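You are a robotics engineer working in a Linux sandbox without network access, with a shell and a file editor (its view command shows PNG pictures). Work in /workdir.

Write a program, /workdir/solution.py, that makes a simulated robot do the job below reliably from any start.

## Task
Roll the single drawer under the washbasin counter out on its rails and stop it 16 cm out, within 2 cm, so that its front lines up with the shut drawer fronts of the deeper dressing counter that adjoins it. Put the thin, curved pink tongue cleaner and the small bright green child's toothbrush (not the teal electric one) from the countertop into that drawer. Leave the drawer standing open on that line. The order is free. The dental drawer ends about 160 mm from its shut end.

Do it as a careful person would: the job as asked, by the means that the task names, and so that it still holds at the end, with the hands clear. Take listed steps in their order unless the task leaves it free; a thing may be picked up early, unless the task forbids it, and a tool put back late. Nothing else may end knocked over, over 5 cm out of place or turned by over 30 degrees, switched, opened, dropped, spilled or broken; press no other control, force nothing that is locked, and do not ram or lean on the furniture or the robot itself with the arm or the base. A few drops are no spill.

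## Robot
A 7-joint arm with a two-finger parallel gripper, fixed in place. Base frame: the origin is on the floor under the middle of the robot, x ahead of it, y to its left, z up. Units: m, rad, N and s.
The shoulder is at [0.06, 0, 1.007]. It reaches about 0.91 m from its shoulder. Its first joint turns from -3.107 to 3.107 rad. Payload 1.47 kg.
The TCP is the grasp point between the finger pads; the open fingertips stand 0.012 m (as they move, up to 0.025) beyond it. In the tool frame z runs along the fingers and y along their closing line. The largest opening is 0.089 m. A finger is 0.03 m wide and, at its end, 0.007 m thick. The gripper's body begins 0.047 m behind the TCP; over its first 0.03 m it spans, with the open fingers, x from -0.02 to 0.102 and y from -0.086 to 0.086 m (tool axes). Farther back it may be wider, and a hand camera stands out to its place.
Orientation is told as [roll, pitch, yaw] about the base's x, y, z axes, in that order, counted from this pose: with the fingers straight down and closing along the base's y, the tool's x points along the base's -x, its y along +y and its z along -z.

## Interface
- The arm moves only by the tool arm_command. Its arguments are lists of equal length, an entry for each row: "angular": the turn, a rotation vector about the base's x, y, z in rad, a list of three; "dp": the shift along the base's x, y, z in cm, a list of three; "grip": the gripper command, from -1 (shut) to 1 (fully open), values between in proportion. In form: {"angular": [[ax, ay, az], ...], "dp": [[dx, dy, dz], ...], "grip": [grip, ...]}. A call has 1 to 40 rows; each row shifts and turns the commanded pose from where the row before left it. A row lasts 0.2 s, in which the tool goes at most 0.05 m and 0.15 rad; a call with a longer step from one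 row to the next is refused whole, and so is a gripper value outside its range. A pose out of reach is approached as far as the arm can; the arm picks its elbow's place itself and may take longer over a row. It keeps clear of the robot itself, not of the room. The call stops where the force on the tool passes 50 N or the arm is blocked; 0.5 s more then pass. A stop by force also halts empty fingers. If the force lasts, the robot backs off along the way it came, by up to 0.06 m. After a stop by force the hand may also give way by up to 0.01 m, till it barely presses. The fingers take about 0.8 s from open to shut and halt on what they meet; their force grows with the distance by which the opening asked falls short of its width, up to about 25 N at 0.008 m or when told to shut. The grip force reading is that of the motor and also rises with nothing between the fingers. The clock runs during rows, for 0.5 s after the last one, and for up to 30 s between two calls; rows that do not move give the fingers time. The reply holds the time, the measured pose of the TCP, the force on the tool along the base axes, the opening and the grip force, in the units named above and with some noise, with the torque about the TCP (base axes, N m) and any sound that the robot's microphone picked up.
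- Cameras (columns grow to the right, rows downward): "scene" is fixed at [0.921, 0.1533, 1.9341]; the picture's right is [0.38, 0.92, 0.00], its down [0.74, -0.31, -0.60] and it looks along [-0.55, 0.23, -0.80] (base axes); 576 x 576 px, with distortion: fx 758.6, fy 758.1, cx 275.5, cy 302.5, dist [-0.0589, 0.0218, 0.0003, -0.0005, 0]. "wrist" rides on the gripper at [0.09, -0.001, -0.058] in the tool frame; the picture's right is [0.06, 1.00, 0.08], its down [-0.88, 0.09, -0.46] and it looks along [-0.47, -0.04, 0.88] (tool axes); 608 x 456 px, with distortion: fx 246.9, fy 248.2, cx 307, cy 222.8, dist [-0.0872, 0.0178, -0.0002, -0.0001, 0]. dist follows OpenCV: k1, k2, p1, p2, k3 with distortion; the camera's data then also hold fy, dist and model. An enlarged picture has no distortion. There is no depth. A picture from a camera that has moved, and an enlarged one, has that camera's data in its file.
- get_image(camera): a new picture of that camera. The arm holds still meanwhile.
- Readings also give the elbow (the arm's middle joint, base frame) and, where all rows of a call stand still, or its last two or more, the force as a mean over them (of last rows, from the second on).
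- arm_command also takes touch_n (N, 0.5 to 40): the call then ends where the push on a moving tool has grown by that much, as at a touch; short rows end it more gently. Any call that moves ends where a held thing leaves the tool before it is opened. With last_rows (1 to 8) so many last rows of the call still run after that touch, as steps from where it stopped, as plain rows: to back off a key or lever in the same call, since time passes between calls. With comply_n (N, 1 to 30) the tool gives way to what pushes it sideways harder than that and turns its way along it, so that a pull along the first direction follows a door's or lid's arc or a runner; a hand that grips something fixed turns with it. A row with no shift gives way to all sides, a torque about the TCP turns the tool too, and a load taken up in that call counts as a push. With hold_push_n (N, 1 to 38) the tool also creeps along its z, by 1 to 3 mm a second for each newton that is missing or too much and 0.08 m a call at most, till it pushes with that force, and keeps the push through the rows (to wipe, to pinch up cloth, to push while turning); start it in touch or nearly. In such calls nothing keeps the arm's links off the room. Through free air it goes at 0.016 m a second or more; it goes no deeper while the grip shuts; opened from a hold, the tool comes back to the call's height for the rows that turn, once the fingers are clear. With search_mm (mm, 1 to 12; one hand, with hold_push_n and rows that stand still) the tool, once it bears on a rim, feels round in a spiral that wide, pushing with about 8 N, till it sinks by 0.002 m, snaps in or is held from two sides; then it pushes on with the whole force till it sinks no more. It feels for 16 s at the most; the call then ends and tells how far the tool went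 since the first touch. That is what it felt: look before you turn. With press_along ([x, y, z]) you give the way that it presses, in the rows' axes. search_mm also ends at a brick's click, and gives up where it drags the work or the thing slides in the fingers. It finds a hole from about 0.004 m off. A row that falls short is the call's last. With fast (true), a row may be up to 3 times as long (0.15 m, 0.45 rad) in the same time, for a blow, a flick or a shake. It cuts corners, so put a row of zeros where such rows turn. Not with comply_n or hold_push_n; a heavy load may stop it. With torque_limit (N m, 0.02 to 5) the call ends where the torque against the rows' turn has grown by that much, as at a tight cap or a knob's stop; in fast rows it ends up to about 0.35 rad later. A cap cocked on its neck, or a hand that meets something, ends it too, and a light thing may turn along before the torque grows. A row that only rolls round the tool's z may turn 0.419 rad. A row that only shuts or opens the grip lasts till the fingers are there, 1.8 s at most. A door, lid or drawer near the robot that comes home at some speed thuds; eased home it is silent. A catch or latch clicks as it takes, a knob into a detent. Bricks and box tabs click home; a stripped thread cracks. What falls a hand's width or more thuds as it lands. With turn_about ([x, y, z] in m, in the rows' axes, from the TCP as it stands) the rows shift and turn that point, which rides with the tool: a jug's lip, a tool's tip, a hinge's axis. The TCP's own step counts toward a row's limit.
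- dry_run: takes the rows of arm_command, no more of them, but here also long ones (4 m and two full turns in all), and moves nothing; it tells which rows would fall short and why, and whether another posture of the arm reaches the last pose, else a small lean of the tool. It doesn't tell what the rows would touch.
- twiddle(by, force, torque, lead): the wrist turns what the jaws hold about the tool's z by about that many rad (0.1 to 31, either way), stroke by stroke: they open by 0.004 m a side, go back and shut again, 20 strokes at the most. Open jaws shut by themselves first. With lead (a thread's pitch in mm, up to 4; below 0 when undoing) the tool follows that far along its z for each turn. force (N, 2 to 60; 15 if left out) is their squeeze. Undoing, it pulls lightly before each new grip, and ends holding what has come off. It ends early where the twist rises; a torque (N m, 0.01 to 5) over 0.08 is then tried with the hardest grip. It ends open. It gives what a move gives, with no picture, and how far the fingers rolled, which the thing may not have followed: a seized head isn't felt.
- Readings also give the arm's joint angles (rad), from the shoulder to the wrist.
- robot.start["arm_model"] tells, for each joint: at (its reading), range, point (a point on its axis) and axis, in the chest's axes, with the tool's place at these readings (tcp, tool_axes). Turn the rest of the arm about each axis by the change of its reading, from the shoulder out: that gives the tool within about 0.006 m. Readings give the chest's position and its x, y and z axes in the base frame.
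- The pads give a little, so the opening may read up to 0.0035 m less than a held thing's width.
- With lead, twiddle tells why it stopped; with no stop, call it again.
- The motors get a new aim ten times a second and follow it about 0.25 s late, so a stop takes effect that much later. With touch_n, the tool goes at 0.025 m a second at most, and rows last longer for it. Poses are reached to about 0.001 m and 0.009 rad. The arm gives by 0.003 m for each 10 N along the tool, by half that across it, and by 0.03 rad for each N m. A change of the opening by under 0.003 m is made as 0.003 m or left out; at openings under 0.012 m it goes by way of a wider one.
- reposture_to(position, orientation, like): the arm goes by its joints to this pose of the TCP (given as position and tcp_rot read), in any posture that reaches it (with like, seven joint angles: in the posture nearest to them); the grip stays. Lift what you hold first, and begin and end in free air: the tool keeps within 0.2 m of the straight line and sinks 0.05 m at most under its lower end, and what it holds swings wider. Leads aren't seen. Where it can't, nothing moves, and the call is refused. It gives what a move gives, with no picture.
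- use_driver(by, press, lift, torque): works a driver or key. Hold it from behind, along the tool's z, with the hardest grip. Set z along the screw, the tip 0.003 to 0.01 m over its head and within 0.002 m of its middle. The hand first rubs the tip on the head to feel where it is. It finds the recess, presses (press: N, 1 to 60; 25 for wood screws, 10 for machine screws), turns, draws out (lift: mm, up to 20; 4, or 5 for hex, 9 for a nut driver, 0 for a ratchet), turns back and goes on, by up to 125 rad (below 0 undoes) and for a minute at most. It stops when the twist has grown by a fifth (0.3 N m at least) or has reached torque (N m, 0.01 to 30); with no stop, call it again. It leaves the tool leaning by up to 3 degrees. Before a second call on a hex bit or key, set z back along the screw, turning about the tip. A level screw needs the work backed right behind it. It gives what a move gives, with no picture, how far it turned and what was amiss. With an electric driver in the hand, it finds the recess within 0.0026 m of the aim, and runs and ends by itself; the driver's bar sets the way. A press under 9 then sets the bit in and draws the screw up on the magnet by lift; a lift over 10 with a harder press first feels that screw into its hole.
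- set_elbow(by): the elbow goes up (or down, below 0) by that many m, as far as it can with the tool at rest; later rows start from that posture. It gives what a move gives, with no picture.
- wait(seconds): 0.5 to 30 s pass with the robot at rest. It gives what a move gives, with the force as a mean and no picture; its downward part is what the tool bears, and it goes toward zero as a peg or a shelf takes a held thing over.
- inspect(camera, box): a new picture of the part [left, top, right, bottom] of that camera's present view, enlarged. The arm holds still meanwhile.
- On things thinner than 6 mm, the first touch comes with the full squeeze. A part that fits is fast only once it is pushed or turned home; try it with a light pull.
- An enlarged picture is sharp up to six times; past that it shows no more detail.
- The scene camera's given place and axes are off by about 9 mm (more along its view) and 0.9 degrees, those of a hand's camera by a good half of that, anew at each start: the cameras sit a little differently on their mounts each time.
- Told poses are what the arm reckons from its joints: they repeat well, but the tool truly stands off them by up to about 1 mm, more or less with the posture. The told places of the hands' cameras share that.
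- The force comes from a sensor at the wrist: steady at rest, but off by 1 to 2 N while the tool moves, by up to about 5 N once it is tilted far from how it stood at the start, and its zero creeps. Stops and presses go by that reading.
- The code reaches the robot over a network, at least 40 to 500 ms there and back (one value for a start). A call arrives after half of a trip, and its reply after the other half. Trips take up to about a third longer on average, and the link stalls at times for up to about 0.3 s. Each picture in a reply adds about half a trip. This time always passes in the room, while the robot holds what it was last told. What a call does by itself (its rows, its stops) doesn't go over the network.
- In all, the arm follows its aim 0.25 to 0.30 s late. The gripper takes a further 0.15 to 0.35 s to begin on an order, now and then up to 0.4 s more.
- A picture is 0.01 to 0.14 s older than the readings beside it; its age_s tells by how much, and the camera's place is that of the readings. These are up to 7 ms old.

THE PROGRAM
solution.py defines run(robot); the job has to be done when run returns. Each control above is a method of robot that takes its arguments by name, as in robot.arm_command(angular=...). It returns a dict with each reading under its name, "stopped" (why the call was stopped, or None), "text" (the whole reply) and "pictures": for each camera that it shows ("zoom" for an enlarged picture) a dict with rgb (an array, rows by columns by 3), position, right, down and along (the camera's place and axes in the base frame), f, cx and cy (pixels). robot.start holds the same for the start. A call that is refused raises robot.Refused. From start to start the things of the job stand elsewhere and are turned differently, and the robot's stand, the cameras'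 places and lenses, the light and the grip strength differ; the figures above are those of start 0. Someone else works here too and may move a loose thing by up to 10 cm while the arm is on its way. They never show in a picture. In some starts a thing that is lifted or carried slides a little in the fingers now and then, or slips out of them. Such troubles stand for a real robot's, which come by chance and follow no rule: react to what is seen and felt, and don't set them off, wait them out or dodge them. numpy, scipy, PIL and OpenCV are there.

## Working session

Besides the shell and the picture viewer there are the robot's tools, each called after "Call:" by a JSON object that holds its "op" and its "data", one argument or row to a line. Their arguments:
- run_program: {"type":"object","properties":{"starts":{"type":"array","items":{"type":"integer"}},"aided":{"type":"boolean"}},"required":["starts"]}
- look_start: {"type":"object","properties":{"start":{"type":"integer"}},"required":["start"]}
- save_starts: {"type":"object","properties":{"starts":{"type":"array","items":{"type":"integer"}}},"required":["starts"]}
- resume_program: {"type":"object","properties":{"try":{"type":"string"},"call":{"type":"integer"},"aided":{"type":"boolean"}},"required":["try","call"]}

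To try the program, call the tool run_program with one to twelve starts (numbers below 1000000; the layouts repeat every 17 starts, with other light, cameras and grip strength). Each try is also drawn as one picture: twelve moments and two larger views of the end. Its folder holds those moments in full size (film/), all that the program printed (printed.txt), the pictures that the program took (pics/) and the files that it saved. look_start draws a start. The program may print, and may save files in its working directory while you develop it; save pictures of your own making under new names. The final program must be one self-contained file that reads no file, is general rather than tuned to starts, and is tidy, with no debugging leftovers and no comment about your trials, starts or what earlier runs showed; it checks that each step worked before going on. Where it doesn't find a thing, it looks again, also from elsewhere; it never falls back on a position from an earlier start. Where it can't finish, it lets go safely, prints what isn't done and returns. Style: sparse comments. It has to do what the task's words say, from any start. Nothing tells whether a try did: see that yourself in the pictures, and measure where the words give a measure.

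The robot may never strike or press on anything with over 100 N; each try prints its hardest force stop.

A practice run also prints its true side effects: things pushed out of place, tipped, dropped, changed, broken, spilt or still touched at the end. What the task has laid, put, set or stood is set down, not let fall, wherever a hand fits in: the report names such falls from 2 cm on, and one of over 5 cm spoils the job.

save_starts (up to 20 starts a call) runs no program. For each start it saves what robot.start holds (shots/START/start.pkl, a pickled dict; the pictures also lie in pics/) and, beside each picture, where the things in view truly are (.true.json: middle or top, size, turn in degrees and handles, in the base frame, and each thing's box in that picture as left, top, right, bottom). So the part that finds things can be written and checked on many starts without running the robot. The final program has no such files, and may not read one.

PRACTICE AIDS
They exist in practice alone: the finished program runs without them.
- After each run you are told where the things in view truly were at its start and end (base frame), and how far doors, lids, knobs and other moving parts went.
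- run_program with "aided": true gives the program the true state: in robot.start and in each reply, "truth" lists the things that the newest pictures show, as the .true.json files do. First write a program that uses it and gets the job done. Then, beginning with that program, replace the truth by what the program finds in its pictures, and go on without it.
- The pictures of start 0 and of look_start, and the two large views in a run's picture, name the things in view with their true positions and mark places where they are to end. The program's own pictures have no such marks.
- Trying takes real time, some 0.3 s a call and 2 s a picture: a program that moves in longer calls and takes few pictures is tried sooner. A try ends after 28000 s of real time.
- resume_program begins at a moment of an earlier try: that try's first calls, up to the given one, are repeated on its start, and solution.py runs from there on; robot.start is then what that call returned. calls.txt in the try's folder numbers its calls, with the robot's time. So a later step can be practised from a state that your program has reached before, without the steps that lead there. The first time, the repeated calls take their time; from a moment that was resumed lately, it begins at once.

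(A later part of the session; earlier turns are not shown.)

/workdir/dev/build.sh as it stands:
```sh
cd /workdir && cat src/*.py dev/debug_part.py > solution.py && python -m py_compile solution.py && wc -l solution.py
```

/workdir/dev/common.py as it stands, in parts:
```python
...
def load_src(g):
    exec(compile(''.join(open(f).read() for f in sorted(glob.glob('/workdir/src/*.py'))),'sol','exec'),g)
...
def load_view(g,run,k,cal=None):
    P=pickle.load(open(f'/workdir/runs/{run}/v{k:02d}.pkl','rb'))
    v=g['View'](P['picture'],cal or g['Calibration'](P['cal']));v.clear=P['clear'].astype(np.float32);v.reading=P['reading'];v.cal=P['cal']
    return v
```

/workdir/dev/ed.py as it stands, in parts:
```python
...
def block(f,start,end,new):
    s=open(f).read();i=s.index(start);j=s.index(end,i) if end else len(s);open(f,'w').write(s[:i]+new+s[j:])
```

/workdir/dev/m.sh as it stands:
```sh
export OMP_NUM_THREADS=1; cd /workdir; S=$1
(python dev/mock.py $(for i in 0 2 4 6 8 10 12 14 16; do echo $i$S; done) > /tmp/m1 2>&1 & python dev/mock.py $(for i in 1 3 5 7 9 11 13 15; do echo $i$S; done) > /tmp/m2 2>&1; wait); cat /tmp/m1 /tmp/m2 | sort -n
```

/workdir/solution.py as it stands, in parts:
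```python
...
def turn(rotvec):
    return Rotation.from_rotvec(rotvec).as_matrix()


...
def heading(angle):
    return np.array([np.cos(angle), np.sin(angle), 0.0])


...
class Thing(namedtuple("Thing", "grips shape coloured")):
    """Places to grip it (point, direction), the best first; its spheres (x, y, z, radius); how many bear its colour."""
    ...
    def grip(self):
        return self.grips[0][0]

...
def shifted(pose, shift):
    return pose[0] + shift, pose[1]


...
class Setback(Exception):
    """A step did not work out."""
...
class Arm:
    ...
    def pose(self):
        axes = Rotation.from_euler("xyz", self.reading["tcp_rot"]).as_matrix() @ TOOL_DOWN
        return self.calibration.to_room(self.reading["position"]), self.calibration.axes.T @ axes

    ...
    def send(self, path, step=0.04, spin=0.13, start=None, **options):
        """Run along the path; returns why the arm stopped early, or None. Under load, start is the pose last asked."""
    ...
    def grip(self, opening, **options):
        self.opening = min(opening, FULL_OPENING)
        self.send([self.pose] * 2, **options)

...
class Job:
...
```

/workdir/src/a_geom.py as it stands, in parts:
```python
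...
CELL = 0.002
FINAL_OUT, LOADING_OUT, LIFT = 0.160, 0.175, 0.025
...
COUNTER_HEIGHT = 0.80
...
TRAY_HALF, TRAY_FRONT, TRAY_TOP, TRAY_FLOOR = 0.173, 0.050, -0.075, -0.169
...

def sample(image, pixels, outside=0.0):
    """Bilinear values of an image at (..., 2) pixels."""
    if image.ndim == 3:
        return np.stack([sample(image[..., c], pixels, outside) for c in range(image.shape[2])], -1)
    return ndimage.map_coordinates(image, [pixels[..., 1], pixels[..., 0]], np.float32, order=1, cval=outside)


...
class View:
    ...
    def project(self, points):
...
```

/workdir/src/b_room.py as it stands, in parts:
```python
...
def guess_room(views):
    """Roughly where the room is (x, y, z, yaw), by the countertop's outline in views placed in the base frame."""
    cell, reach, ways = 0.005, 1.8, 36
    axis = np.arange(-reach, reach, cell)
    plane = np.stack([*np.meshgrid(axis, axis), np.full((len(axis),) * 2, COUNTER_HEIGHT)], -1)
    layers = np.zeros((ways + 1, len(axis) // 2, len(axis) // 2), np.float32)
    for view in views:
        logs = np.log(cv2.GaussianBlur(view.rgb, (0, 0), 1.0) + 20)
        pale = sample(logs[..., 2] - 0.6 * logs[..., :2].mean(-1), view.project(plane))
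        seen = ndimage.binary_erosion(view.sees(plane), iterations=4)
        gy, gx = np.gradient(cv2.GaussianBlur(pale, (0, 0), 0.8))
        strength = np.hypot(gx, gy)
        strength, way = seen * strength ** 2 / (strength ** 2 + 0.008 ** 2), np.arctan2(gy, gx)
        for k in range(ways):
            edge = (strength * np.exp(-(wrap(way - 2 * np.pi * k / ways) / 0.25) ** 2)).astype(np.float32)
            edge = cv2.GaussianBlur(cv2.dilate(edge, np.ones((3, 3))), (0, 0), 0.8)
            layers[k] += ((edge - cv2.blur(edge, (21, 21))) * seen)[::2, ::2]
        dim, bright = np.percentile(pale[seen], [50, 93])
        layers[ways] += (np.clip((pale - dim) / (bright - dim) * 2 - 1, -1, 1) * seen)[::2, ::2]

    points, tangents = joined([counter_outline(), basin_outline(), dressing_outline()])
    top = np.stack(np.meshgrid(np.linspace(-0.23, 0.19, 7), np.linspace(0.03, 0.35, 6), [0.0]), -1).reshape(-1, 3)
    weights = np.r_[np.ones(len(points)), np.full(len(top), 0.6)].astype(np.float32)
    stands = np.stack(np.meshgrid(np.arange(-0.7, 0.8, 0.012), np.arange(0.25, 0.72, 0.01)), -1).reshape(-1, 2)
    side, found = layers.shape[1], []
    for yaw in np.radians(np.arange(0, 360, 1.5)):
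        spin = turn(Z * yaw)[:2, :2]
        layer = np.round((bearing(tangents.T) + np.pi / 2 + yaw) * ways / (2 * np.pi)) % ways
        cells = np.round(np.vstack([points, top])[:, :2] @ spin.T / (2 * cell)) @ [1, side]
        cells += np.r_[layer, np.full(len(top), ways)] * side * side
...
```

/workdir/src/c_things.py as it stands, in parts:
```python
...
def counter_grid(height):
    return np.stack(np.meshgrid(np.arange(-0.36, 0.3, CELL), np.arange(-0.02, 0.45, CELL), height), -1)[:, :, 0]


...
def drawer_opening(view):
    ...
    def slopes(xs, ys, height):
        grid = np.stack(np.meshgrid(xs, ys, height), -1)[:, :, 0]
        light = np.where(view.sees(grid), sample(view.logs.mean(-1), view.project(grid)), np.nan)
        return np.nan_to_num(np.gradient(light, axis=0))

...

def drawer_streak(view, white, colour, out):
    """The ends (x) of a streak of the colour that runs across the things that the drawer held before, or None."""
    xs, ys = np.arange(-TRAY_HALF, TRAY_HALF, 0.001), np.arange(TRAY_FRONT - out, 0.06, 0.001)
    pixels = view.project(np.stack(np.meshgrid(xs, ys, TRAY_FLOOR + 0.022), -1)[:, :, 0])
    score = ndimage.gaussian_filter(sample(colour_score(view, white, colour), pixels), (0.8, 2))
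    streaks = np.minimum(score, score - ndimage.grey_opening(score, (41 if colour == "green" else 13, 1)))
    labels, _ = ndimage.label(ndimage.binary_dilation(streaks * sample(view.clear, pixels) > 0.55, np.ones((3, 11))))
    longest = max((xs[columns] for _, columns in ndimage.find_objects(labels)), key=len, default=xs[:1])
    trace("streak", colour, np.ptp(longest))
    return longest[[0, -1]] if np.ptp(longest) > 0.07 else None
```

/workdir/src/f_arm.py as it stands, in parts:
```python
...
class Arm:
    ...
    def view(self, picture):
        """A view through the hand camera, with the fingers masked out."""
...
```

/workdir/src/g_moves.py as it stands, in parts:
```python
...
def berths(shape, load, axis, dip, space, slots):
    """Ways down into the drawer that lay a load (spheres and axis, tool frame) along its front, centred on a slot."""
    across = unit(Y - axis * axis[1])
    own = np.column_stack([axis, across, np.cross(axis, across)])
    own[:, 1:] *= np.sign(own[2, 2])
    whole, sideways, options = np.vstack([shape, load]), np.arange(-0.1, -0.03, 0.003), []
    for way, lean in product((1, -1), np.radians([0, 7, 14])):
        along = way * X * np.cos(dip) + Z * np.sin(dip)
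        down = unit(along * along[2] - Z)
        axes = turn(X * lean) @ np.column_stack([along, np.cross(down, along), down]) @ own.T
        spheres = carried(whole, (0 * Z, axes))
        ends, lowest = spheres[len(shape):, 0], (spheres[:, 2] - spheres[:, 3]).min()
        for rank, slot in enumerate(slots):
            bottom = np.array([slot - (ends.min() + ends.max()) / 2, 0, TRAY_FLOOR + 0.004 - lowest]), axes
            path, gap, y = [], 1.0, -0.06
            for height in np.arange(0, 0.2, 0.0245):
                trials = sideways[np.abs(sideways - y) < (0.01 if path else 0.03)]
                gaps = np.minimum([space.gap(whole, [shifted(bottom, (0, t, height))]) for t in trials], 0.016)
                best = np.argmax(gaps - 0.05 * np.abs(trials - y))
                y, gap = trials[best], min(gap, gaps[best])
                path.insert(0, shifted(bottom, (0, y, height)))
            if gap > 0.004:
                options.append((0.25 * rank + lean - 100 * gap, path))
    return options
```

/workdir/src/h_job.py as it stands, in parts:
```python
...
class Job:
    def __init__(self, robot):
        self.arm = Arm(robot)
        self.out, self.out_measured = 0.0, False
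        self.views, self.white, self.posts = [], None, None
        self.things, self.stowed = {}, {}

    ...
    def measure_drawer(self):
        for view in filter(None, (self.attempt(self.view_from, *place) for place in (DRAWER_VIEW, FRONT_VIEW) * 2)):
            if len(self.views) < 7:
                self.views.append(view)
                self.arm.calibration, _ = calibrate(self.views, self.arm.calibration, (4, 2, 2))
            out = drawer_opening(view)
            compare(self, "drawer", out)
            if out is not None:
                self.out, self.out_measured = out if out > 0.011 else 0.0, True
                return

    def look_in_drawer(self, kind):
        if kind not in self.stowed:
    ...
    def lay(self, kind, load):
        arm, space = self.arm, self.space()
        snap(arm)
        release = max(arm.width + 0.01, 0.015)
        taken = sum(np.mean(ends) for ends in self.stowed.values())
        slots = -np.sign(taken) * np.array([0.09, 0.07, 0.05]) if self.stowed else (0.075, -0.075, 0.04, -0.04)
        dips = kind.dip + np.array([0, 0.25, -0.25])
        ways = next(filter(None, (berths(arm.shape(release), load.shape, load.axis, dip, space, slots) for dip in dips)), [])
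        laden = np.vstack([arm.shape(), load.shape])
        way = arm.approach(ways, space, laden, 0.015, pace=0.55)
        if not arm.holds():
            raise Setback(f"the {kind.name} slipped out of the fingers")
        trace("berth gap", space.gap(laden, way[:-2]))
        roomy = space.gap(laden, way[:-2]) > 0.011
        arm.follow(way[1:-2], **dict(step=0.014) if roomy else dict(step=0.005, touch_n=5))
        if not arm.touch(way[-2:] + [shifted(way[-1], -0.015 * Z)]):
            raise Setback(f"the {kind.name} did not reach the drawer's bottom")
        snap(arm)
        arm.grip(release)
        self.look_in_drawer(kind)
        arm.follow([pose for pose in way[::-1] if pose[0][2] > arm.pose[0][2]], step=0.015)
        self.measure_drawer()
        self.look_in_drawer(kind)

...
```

View /workdir/my/a.png

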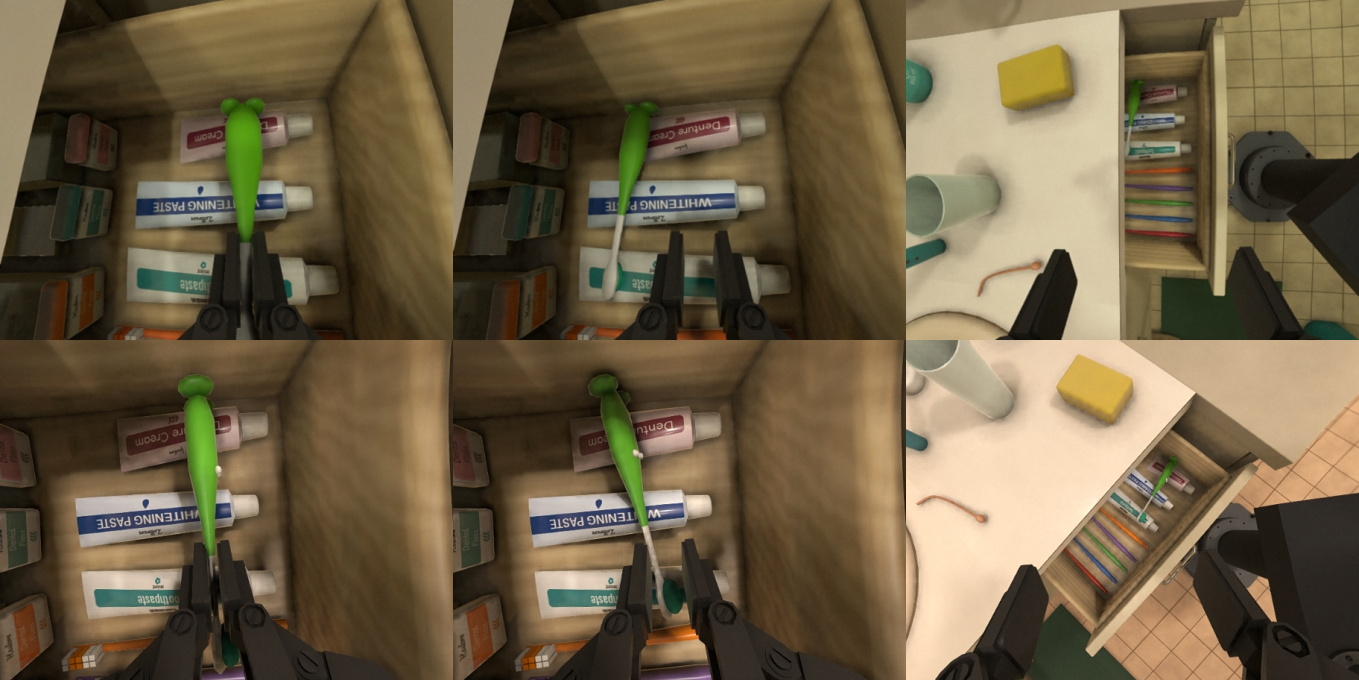

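```bash
cd /workdir && python - <<'E'
import sys;sys.path.insert(0,'dev');from ed import *
f='src/a_geom.py'
sub(f,'def sample(','''def level_grid(xs, ys, height):
    return np.stack(np.meshgrid(xs, ys, height), -1)[:, :, 0]


def sample(''')
f='src/b_room.py'
sub(f,'np.stack([*np.meshgrid(axis, axis), np.full((len(axis),) * 2, COUNTER_HEIGHT)], -1)','level_grid(axis, axis, COUNTER_HEIGHT)')
sub(f,'np.stack(np.meshgrid(np.linspace(-0.23, 0.19, 7), np.linspace(0.03, 0.35, 6), [0.0]), -1)','level_grid(np.linspace(-0.23, 0.19, 7), np.linspace(0.03, 0.35, 6), 0)')
f='src/c_things.py'
sub(f,'np.stack(np.meshgrid(np.arange(-0.36, 0.3, CELL), np.arange(-0.02, 0.45, CELL), height), -1)[:, :, 0]','level_grid(np.arange(-0.36, 0.3, CELL), np.arange(-0.02, 0.45, CELL), height)')
sub(f,'np.stack(np.meshgrid(xs, ys, height), -1)[:, :, 0]','level_grid(xs, ys, height)')
sub(f,'np.stack(np.meshgrid(xs, ys, TRAY_FLOOR + 0.022), -1)[:, :, 0]','level_grid(xs, ys, TRAY_FLOOR + 0.022)')
sub(f,'def drawer_streak(','''def emptier_half(view, out):
    """The half of the drawer (-1: left, 1: right) in which pale tubes cover less of the wood."""
    xs, ys = np.arange(0.01, 0.16, 0.002), np.arange(TRAY_FRONT + 0.02 - out, -0.01, 0.002)
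    halves = {side: view.project(level_grid(side * xs, ys, TRAY_FLOOR + 0.015)) for side in (-1, 1)}
    return min(halves, key=lambda side: sample(view.rgb.min(-1), halves[side]).mean())


def drawer_streak(''')
f='src/g_moves.py'
sub(f,'''along its front, centred on a slot."""''','''along its front.

    The slots map places (x) for the load's middle to their costs.
    """''')
sub(f,'for rank, slot in enumerate(slots):','for slot, cost in slots.items():')
sub(f,'0.25 * rank + lean','cost + lean')
f='src/h_job.py'
sub(f,'self.out, self.out_measured = 0.0, False','self.out, self.out_measured, self.free_side = 0.0, False, -1')
sub(f,'''out if out > 0.011 else 0.0, True
''','''out if out > 0.011 else 0.0, True
                if out > FINAL_OUT:
                    self.free_side = emptier_half(view, out)
''')
block(f,'        taken = sum(np.mean','        dips = ','''        if self.stowed:
            side = -np.copysign(1, np.mean(list(self.stowed.values())))
            slots = {0.09 * side: 0, 0.07 * side: 0.25, 0.05 * side: 0.5}
        else:
            side = self.free_side
            slots = {0.075 * side: 0, 0.055 * side: 0.3, 0.035 * side: 0.8, 0: 2, -0.04 * side: 3, -0.075 * side: 3.2}
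''')
E
cat > /tmp/t.py <<'E'
import sys,re;sys.path.insert(0,'/workdir/dev')
from common import *
trace=lambda *a:None
load_src(globals());R=[]
for d in sorted(glob.glob('/workdir/runs/01[35]_*')+glob.glob('/workdir/runs/020_*')):
    k=0
    for l in open(d+'/trace.txt'):
        if l.startswith('picture'): k=int(l.split()[1])
        if l.startswith('drawer 0.17'):
            v=load_view(globals(),os.path.basename(d),k);out=float(l.split()[1])
            xs, ys = np.arange(0.01, 0.16, 0.002), np.arange(TRAY_FRONT + 0.02 - out, -0.01, 0.002)
            m=[sample(v.rgb.min(-1),v.project(level_grid(s*xs,ys,TRAY_FLOOR+.015))).mean() for s in(-1,1)];R.append(m[1]/m[0]);break
print(np.sort(R).round(2))
E
python /tmp/t.py; bash dev/m.sh | cut -c1-100
```

```text
[1.17 1.2  1.23 1.24 1.24 1.24 1.25 1.28 1.28 1.29 1.33 1.33 1.33 1.35 1.36 1.36 1.38 1.42 1.58 1.59 1.6  1.61 1.61 1.64 1.66]
0 ok  vvvvvHvvvvPLx-11 vvvvPLx9 vFv 6s
1 ok  vvvvvH1.7 v0.8 vvvPL0.9 x-11 vvvvPLx9 vFv 10s
2 ok  vvvvvHvvvvPLx-11 vvvvPLx5 vFv 6s
3 ok  vvvvvHvvvvPLx-11 vvvvPLx9 vFv 6s
4 ok  vvvvvHvvvvPLx-11 vvvvPLx9 vFv 6s
5 ok  vvvvvH2.0 vFvvvvPLx-11 vvvvPLx9 vFv 10s
6 ok  vvvvvHvvvvPLx-11 vvvvPLx9 vFv 6s
7 ok  vvvvvHvvvvPLx-11 vvvvPLx9 vFv 6s
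8 ok  vvvvvHvvvvPLx-11 vvvvPLx9 vFv 6s
9 ok  vvvvvHvvvvPLx-11 vvvvPLx9 vFv 6s
10 ok  vvvvvHvvvvPLx-11 vvvvPLx9 vFv 7s
11 ok  vvvvvH0.7 vvvvPLx-11 vvvvPLx9 vFv 7s
12 ok  vvvvvHvvvvPLx-11 vvvvPLx9 vFv 6s
13 ok  vvvvv REPO H1.5 vFvvvvPLx-11 vvvvPLx9 vFv 9s
14 ok  vvvvvHvvvvPLx-11 vvvvPLx9 vFv 7s
15 ok  vvvvvHvvvvPLx-11 vvvvPLx9 vFv 7s
16 ok  vvvv1.1 vH1.1 vFvvvvPL1.1 x-11 vvvvPLx9 vFv 8s
```

```bash
cd /workdir && cat > dev/stress.py <<'E'

_lay,_pick,_done=Job.lay,Job.pick,set()
def _rng(s): return np.random.default_rng(int(abs(s.arm.calibration.values[0])*1e6)+len(_done))
def lay2(s,kind,load):
    if kind.colour=='green' and 'drop' not in _done:
        _done.add('drop');a=s.arm;p,R=a.pose;w=heading(_rng(s).uniform(0,7))
        a.send([(p-0.005*Z,turn(0.13*w)@R)]);a.grip(0.05);a.send([shifted(a.pose,-0.05*a.pose[1][:,2])]);a.send([a.pose]*8)
        raise Setback("TEST drop")
    return _lay(s,kind,load)
def pick2(s,kind,trusted):
    if kind.colour not in _done:
        _done.add(kind.colour);t=s.things[kind];r=_rng(s);d=heading(r.uniform(0,7))*r.uniform(.015,.03 if kind.colour=='green' else .07)
        trace("TEST shift",d)
        s.things[kind]=Thing([(g+d,a) for g,a in t.grips],t.shape+np.r_[d,0],t.coloured)
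    return _pick(s,kind,trusted)
Job.lay,Job.pick=lay2,pick2
E
bash dev/build.sh && cp solution.py my/last_good.py && cat dev/stress.py >> solution.py
```

```text
1398 solution.py
```

Call:
{"op": "run_program", "data": {
  "starts": [36,37,39,40,41,44],
  "aided": true
}}

```text
start 36: the program ran to its end; ended at 318 s after 162 calls; force stops 0; side effects: sponge yellow was pushed out of place; picture: runs/021_start36/film.png
truly, at the start (base frame, m): dental drawer middle [0.729, 0.112, 0.652], slid to 0.0 (shut 0.0, open 0.374); tongue cleaner middle [0.594, 0.238, 0.797], turned 163.0 degrees; child toothbrush middle [0.822, 0.041, 0.874], turned 174.0 degrees
truly, at the end (base frame, m): dental drawer middle [0.606, 0.008, 0.652], slid to 0.1606 (shut 0.0, open 0.374); tongue cleaner middle [0.633, -0.088, 0.629], turned 81.0 degrees; child toothbrush middle [0.489, 0.006, 0.643], turned -51.0 degrees; sponge middle [0.621, -0.035, 0.807]; toothbrush middle [0.533, 0.02, 0.631], turned -52.0 degrees; toothbrush middle [0.555, -0.005, 0.631], turned -48.0 degrees; toothbrush middle [0.512, 0.045, 0.631], turned -52.0 degrees; toothpaste tube middle [0.584, -0.04, 0.637], turned -48.0 degrees; toothbrush middle [0.49, 0.071, 0.631], turned -52.0 degrees; rinsing cup middle [0.738, 0.219, 0.842], turned -9.0 degrees; toothbrush middle [0.468, 0.097, 0.631], turned -51.0 degrees; whitening paste tube middle [0.62, -0.084, 0.637], turned -51.0 degrees; toothbrush head middle [0.726, 0.299, 0.975], turned -50.0 degrees; denture cream tube middle [0.645, -0.146, 0.636], turned -49.0 degrees; electric toothbrush middle [0.726, 0.299, 0.864], turned -50.0 degrees
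truly, parts that move: dental drawer slides from 0 (shut) to 374 (open) mm: 0 at the start, 0 to 175.5 on the way, 160.6 at the end; teal toothbrush button slides from 0 (shut) to 2 (open) mm: -0 at the start, -0 to -0 on the way, -0 at the end; green hand soap pump slides from 0 (shut) to 13 (open) mm: -0 at the start, -0 to -0 on the way, -0 at the end; outlet test button slides from 0 (shut) to 2 (open) mm: -0 at the start, -0 to -0 on the way, -0 at the end; outlet reset button slides from 0 (shut) to 2 (open) mm: -0 at the start, -0 to -0 on the way, -0 at the end; narrow cupboard door turns from 0 (shut) to 105 (open) degrees: 0 at the start, 0 to 0 on the way, 0 at the end; facial steamer switch turns from -11 (shut) to 11 (open) degrees: -11 at the start, -11 to -11 on the way, -11 at the end; right basin cupboard door turns from 0 (shut) to 105 (open) degrees: 0 at the start, 0 to 0 on the way, 0 at the end
Setback: the child's toothbrush is no longer where it was seen.
Setback: TEST drop.
Setback: the tongue cleaner is no longer where it was seen.
Done: both things lie in the drawer, 16.0 cm out.

start 37: the program ran to its end; ended at 389 s after 226 calls; force stops 0; side effects: child toothbrush was let fall 2 cm into its place; picture: runs/021_start37/film.png
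truly, at the start (base frame, m): dental drawer middle [0.37, 0.638, 0.653], slid to 0.0 (shut 0.0, open 0.374); tongue cleaner middle [0.195, 0.62, 0.797], turned -110.0 degrees; child toothbrush middle [0.491, 0.713, 0.875], turned -140.0 degrees; sponge middle [0.479, 0.548, 0.808]
truly, at the end (base frame, m): dental drawer middle [0.358, 0.477, 0.653], slid to 0.1611 (shut 0.0, open 0.374); tongue cleaner middle [0.441, 0.423, 0.628], turned 132.0 degrees; child toothbrush middle [0.261, 0.411, 0.645], turned -4.0 degrees; sponge middle [0.479, 0.548, 0.808]; rinsing cup middle [0.318, 0.673, 0.842], turned 17.0 degrees; toothbrush middle [0.299, 0.433, 0.632], turned -7.0 degrees; toothbrush middle [0.333, 0.431, 0.632], turned -2.0 degrees; toothbrush middle [0.266, 0.436, 0.632], turned -6.0 degrees; toothpaste tube middle [0.379, 0.427, 0.637], turned -2.0 degrees; toothbrush middle [0.233, 0.438, 0.632], turned -7.0 degrees; toothbrush middle [0.199, 0.441, 0.632], turned -6.0 degrees; whitening paste tube middle [0.428, 0.402, 0.637], turned -9.0 degrees; denture cream tube middle [0.496, 0.396, 0.637], turned -4.0 degrees; toothbrush head middle [0.234, 0.767, 0.976], turned -4.0 degrees; electric toothbrush middle [0.234, 0.767, 0.865], turned -4.0 degrees
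truly, parts that move: dental drawer slides from 0 (shut) to 374 (open) mm: 0 at the start, 0 to 175.7 on the way, 161.1 at the end; green hand soap pump slides from 0 (shut) to 13 (open) mm: -0 at the start, -0 to -0 on the way, -0 at the end; teal toothbrush button slides from 0 (shut) to 2 (open) mm: -0 at the start, -0 to -0 on the way, -0 at the end; narrow cupboard door turns from 0 (shut) to 105 (open) degrees: 0 at the start, 0 to 0 on the way, 0 at the end; facial steamer switch turns from -11 (shut) to 11 (open) degrees: -11 at the start, -11 to -11 on the way, -11 at the end; fourth floss lid turns from 0 (shut) to 120 (open) degrees: -0 at the start, -0 to -0 on the way, -0 at the end; fifth floss lid turns from 0 (shut) to 120 (open) degrees: -0 at the start, -0 to -0 on the way, -0 at the end; third floss lid turns from 0 (shut) to 120 (open) degrees: -0 at the start, -0 to -0 on the way, -0 at the end
Setback: the fingers missed the drawer's handle.
Setback: the child's toothbrush is no longer where it was seen.
Setback: TEST drop.
Setback: the tongue cleaner is no longer where it was seen.
Done: both things lie in the drawer, 16.1 cm out.

start 39: the program ran to its end; ended at 436 s after 266 calls; force stops 0; side effects: kid brush was dropped, not set down; child toothbrush was let fall 7 cm into its place; picture: runs/021_start39/film.png
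truly, at the start (base frame, m): dental drawer middle [0.032, -0.654, 0.665], slid to 0.0 (shut 0.0, open 0.374); tongue cleaner middle [0.214, -0.623, 0.811], turned 36.0 degrees; child toothbrush middle [0.072, -0.801, 0.887], turned -86.0 degrees; sponge middle [-0.087, -0.579, 0.821]; measuring jug middle [-0.294, -0.626, 0.865], turned 13.0 degrees; rinsing cup middle [0.099, -0.709, 0.852], turned 160.0 degrees
truly, at the end (base frame, m): dental drawer middle [0.023, -0.494, 0.665], slid to 0.1599 (shut 0.0, open 0.374); tongue cleaner middle [0.092, -0.394, 0.651], turned 135.0 degrees; child toothbrush middle [0.18, -0.833, 0.812], turned -130.0 degrees; sponge middle [-0.087, -0.579, 0.821]; toothpaste tube middle [-0.002, -0.447, 0.65], turned -175.0 degrees; toothbrush middle [0.077, -0.442, 0.644], turned -179.0 degrees; toothbrush middle [0.043, -0.445, 0.644], turned -175.0 degrees; toothbrush middle [0.109, -0.441, 0.644], turned -179.0 degrees; toothbrush middle [0.143, -0.44, 0.644], turned -179.0 degrees; rinsing cup middle [0.099, -0.709, 0.852], turned 160.0 degrees; whitening paste tube middle [-0.062, -0.454, 0.65], turned -176.0 degrees; toothbrush middle [0.177, -0.438, 0.644], turned -179.0 degrees; denture cream tube middle [-0.124, -0.432, 0.65], turned -176.0 degrees; toothbrush head middle [0.183, -0.765, 0.989], turned -177.0 degrees; electric toothbrush middle [0.183, -0.765, 0.877], turned -177.0 degrees; measuring jug middle [-0.294, -0.626, 0.865], turned 13.0 degrees
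truly, parts that move: dental drawer slides from 0 (shut) to 374 (open) mm: 0 at the start, 0 to 173.7 on the way, 159.9 at the end; teal toothbrush button slides from 0 (shut) to 2 (open) mm: -0 at the start, -0 to -0 on the way, -0 at the end; green hand soap pump slides from 0 (shut) to 13 (open) mm: -0 at the start, -0 to -0 on the way, -0 at the end; narrow cupboard door turns from 0 (shut) to 105 (open) degrees: 0 at the start, 0 to 0 on the way, 0 at the end; cotton drawer slides from 0 (shut) to 425 (open) mm: 0 at the start, 0 to 0 on the way, 0 at the end; facial steamer switch turns from -11 (shut) to 11 (open) degrees: -11 at the start, -11 to -11 on the way, -11 at the end; outlet reset button slides from 0 (shut) to 2 (open) mm: -0 at the start, -0 to -0 on the way, -0 at the end; basin cold tap turns from 0 (shut) to 120 (open) degrees: 0 at the start, 0 to 0 on the way, 0 at the end
Setback: the child's toothbrush is no longer where it was seen.
Setback: TEST drop.
Setback: the child's toothbrush is no longer where it was seen.
Setback: the child's toothbrush is no longer where it was seen.
Setback: the tongue cleaner is no longer where it was seen.
Setback: the child's toothbrush is no longer where it was seen.
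Setback: the child's toothbrush is no longer where it was seen.
Setback: the child's toothbrush is no longer where it was seen.
Setback: the child's toothbrush is no longer where it was seen.
Not done: the child's toothbrush is not seen in the drawer.

start 40: the program ran to its end; ended at 259 s after 155 calls; force stops 0; side effects: none; picture: runs/021_start40/film.png
truly, at the start (base frame, m): dental drawer middle [0.768, 0.192, 0.669], slid to 0.0 (shut 0.0, open 0.374); tongue cleaner middle [0.636, 0.321, 0.814], turned 162.0 degrees; child toothbrush middle [0.616, 0.13, 0.891], turned -64.0 degrees; toothbrush head middle [0.768, 0.38, 0.992], turned -51.0 degrees; teal toothbrush button middle [0.757, 0.371, 0.924], slid to -0.0 (shut 0.0, open 0.002); electric toothbrush middle [0.768, 0.38, 0.881], turned -51.0 degrees; rinsing cup middle [0.794, 0.299, 0.859], turned -10.0 degrees
truly, at the end (base frame, m): dental drawer middle [0.644, 0.091, 0.669], slid to 0.16 (shut 0.0, open 0.374); tongue cleaner middle [0.677, 0.0, 0.643], turned 79.0 degrees; child toothbrush middle [0.536, 0.119, 0.661], turned 124.0 degrees; sponge middle [0.777, 0.052, 0.824]; toothbrush middle [0.571, 0.104, 0.647], turned -53.0 degrees; toothbrush middle [0.592, 0.078, 0.647], turned -49.0 degrees; toothbrush middle [0.55, 0.129, 0.647], turned -53.0 degrees; toothpaste tube middle [0.621, 0.042, 0.654], turned -49.0 degrees; toothbrush middle [0.529, 0.156, 0.647], turned -53.0 degrees; toothbrush middle [0.507, 0.182, 0.647], turned -52.0 degrees; whitening paste tube middle [0.657, -0.005, 0.653], turned -51.0 degrees; rinsing cup middle [0.794, 0.299, 0.859], turned -10.0 degrees; teal toothbrush button middle [0.757, 0.371, 0.924], slid to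 -0.0 (shut 0.0, open 0.002); denture cream tube middle [0.68, -0.064, 0.653], turned -50.0 degrees; toothbrush head middle [0.768, 0.38, 0.992], turned -51.0 degrees; electric toothbrush middle [0.768, 0.38, 0.881], turned -51.0 degrees
truly, parts that move: dental drawer slides from 0 (shut) to 374 (open) mm: 0 at the start, 0 to 175.3 on the way, 160 at the end; teal toothbrush button slides from 0 (shut) to 2 (open) mm: -0 at the start, -0 to -0 on the way, -0 at the end; green hand soap pump slides from 0 (shut) to 13 (open) mm: -0 at the start, -0 to -0 on the way, -0 at the end; outlet test button slides from 0 (shut) to 2 (open) mm: -0 at the start, -0 to -0 on the way, -0 at the end; outlet reset button slides from 0 (shut) to 2 (open) mm: -0 at the start, -0 to -0 on the way, -0 at the end; facial steamer switch turns from -11 (shut) to 11 (open) degrees: -11 at the start, -11 to -11 on the way, -11 at the end; narrow cupboard door turns from 0 (shut) to 105 (open) degrees: 0 at the start, 0 to 0 on the way, 0 at the end; fourth floss lid turns from 0 (shut) to 120 (open) degrees: -0 at the start, -0 to -0 on the way, -0 at the end
Setback: the child's toothbrush is no longer where it was seen.
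Setback: TEST drop.
Setback: the tongue cleaner is no longer where it was seen.
Done: both things lie in the drawer, 16.1 cm out.

start 41: the program ran to its end; ended at 307 s after 202 calls; force stops 0; side effects: kid brush was dropped, not set down; child toothbrush was let fall 8 cm into its place; picture: runs/021_start41/film.png
truly, at the start (base frame, m): dental drawer middle [0.454, 0.598, 0.659], slid to 0.0 (shut 0.0, open 0.374); tongue cleaner middle [0.27, 0.597, 0.805], turned -153.0 degrees; child toothbrush middle [0.49, 0.692, 0.882], turned 134.0 degrees; toothbrush head middle [0.323, 0.731, 0.983], turned -6.0 degrees; rinsing cup middle [0.375, 0.615, 0.844], turned 43.0 degrees; teal toothbrush button middle [0.322, 0.718, 0.915], slid to -0.0 (shut 0.0, open 0.002); electric toothbrush middle [0.323, 0.731, 0.872], turned -6.0 degrees; sponge middle [0.56, 0.504, 0.815]; green hand soap pump middle [0.189, 0.88, 0.989], slid to -0.0 (shut 0.0, open 0.013)
truly, at the end (base frame, m): dental drawer middle [0.437, 0.439, 0.659], slid to 0.1595 (shut 0.0, open 0.374); tongue cleaner middle [0.355, 0.379, 0.645], turned -55.0 degrees; dental drawer inside top [0.443, 0.499, 0.63], turned -6.0 degrees; child toothbrush middle [0.439, 0.782, 0.826], turned 125.0 degrees; sponge middle [0.56, 0.504, 0.815]; rinsing cup middle [0.375, 0.615, 0.844], turned 43.0 degrees; toothpaste tube middle [0.454, 0.388, 0.645], turned -5.0 degrees; toothbrush middle [0.374, 0.395, 0.638], turned -9.0 degrees; toothbrush middle [0.409, 0.393, 0.638], turned -4.0 degrees; toothbrush middle [0.343, 0.401, 0.638], turned -8.0 degrees; fourth floss lid middle [0.374, 0.516, 0.669], turned to -0.0 degrees (shut 0.0, open 120.0); fifth floss lid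 middle [0.448, 0.508, 0.669], turned to -0.0 degrees (shut 0.0, open 120.0); toothbrush middle [0.31, 0.405, 0.638], turned -9.0 degrees; whitening paste tube middle [0.515, 0.385, 0.645], turned -6.0 degrees; toothbrush middle [0.276, 0.408, 0.638], turned -8.0 degrees; third floss lid middle [0.303, 0.524, 0.669], turned to -0.0 degrees (shut 0.0, open 120.0)
truly, parts that move: dental drawer slides from 0 (shut) to 374 (open) mm: 0 at the start, 0 to 175.2 on the way, 159.5 at the end; teal toothbrush button slides from 0 (shut) to 2 (open) mm: -0 at the start, -0 to -0 on the way, -0 at the end; green hand soap pump slides from 0 (shut) to 13 (open) mm: -0 at the start, -0 to -0 on the way, -0 at the end; outlet test button slides from 0 (shut) to 2 (open) mm: -0 at the start, -0 to -0 on the way, -0 at the end; outlet reset button slides from 0 (shut) to 2 (open) mm: -0 at the start, -0 to -0 on the way, -0 at the end; narrow cupboard door turns from 0 (shut) to 105 (open) degrees: 0 at the start, 0 to 0 on the way, 0 at the end; facial steamer switch turns from -11 (shut) to 11 (open) degrees: -11 at the start, -11 to -11 on the way, -11 at the end; basin cold tap turns from 0 (shut) to 120 (open) degrees: 0 at the start, 0 to 0 on the way, 0 at the end
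Setback: the child's toothbrush is no longer where it was seen.
Setback: TEST drop.
Setback: the arm finds no clear way.
Setback: the arm finds no clear way.
Setback: the tongue cleaner is no longer where it was seen.
Setback: the arm finds no clear way.
Setback: the arm finds no clear way.
Setback: the arm finds no clear way.
Setback: the arm finds no clear way.
Not done: the child's toothbrush is not seen in the drawer.

start 44: the program ran to its end; ended at 341 s after 231 calls; force stops 0; side effects: none; picture: runs/021_start44/film.png
truly, at the start (base frame, m): dental drawer middle [0.391, 0.688, 0.668], slid to 0.0 (shut 0.0, open 0.374); tongue cleaner middle [0.207, 0.668, 0.813], turned -148.0 degrees; child toothbrush middle [0.506, 0.526, 0.89], turned 180.0 degrees
truly, at the end (base frame, m): dental drawer middle [0.389, 0.524, 0.668], slid to 0.1638 (shut 0.0, open 0.374); tongue cleaner middle [0.48, 0.477, 0.645], turned 137.0 degrees; dental drawer inside top [0.39, 0.584, 0.638], turned -1.0 degrees; child toothbrush middle [0.316, 0.45, 0.661], turned 89.0 degrees; sponge middle [0.505, 0.605, 0.823]; toothpaste tube middle [0.412, 0.475, 0.653], turned 1.0 degrees; toothbrush middle [0.332, 0.476, 0.647], turned -3.0 degrees; toothbrush middle [0.367, 0.476, 0.647], turned 2.0 degrees; toothbrush middle [0.3, 0.476, 0.647], turned -2.0 degrees; toothbrush middle [0.266, 0.476, 0.647], turned -3.0 degrees; whitening paste tube middle [0.471, 0.474, 0.652], turned -1.0 degrees; toothbrush middle [0.232, 0.477, 0.647], turned -2.0 degrees; dental floss box middle [0.319, 0.594, 0.657], turned 2.0 degrees; dental floss box middle [0.393, 0.593, 0.657], turned 3.0 degrees; dental floss box middle [0.247, 0.595, 0.657],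 turned -4.0 degrees; denture cream tube middle [0.532, 0.452, 0.652], turned 0.0 degrees
truly, parts that move: dental drawer slides from 0 (shut) to 374 (open) mm: 0 at the start, 0 to 176.5 on the way, 163.8 at the end; teal toothbrush button slides from 0 (shut) to 2 (open) mm: -0 at the start, -0 to -0 on the way, -0 at the end; green hand soap pump slides from 0 (shut) to 13 (open) mm: -0 at the start, -0 to -0 on the way, -0 at the end; outlet test button slides from 0 (shut) to 2 (open) mm: -0 at the start, -0 to -0 on the way, -0 at the end; outlet reset button slides from 0 (shut) to 2 (open) mm: -0 at the start, -0 to -0 on the way, -0 at the end; facial steamer switch turns from -11 (shut) to 11 (open) degrees: -11 at the start, -11 to -11 on the way, -11 at the end; narrow cupboard door turns from 0 (shut) to 105 (open) degrees: 0 at the start, 0 to 0 on the way, 0 at the end; cotton drawer slides from 0 (shut) to 425 (open) mm: 0 at the start, 0 to 0 on the way, 0 at the end
Setback: the child's toothbrush is no longer where it was seen.
Setback: TEST drop.
Setback: the tongue cleaner is no longer where it was seen.
Setback: the move ended early (stopped in row 9: the held thing left the tool; the commanded pose is now the measured one).
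Done: both things lie in the drawer, 16.4 cm out.
```

```bash
cd /workdir && bash dev/build.sh
```

```text
1398 solution.py
```

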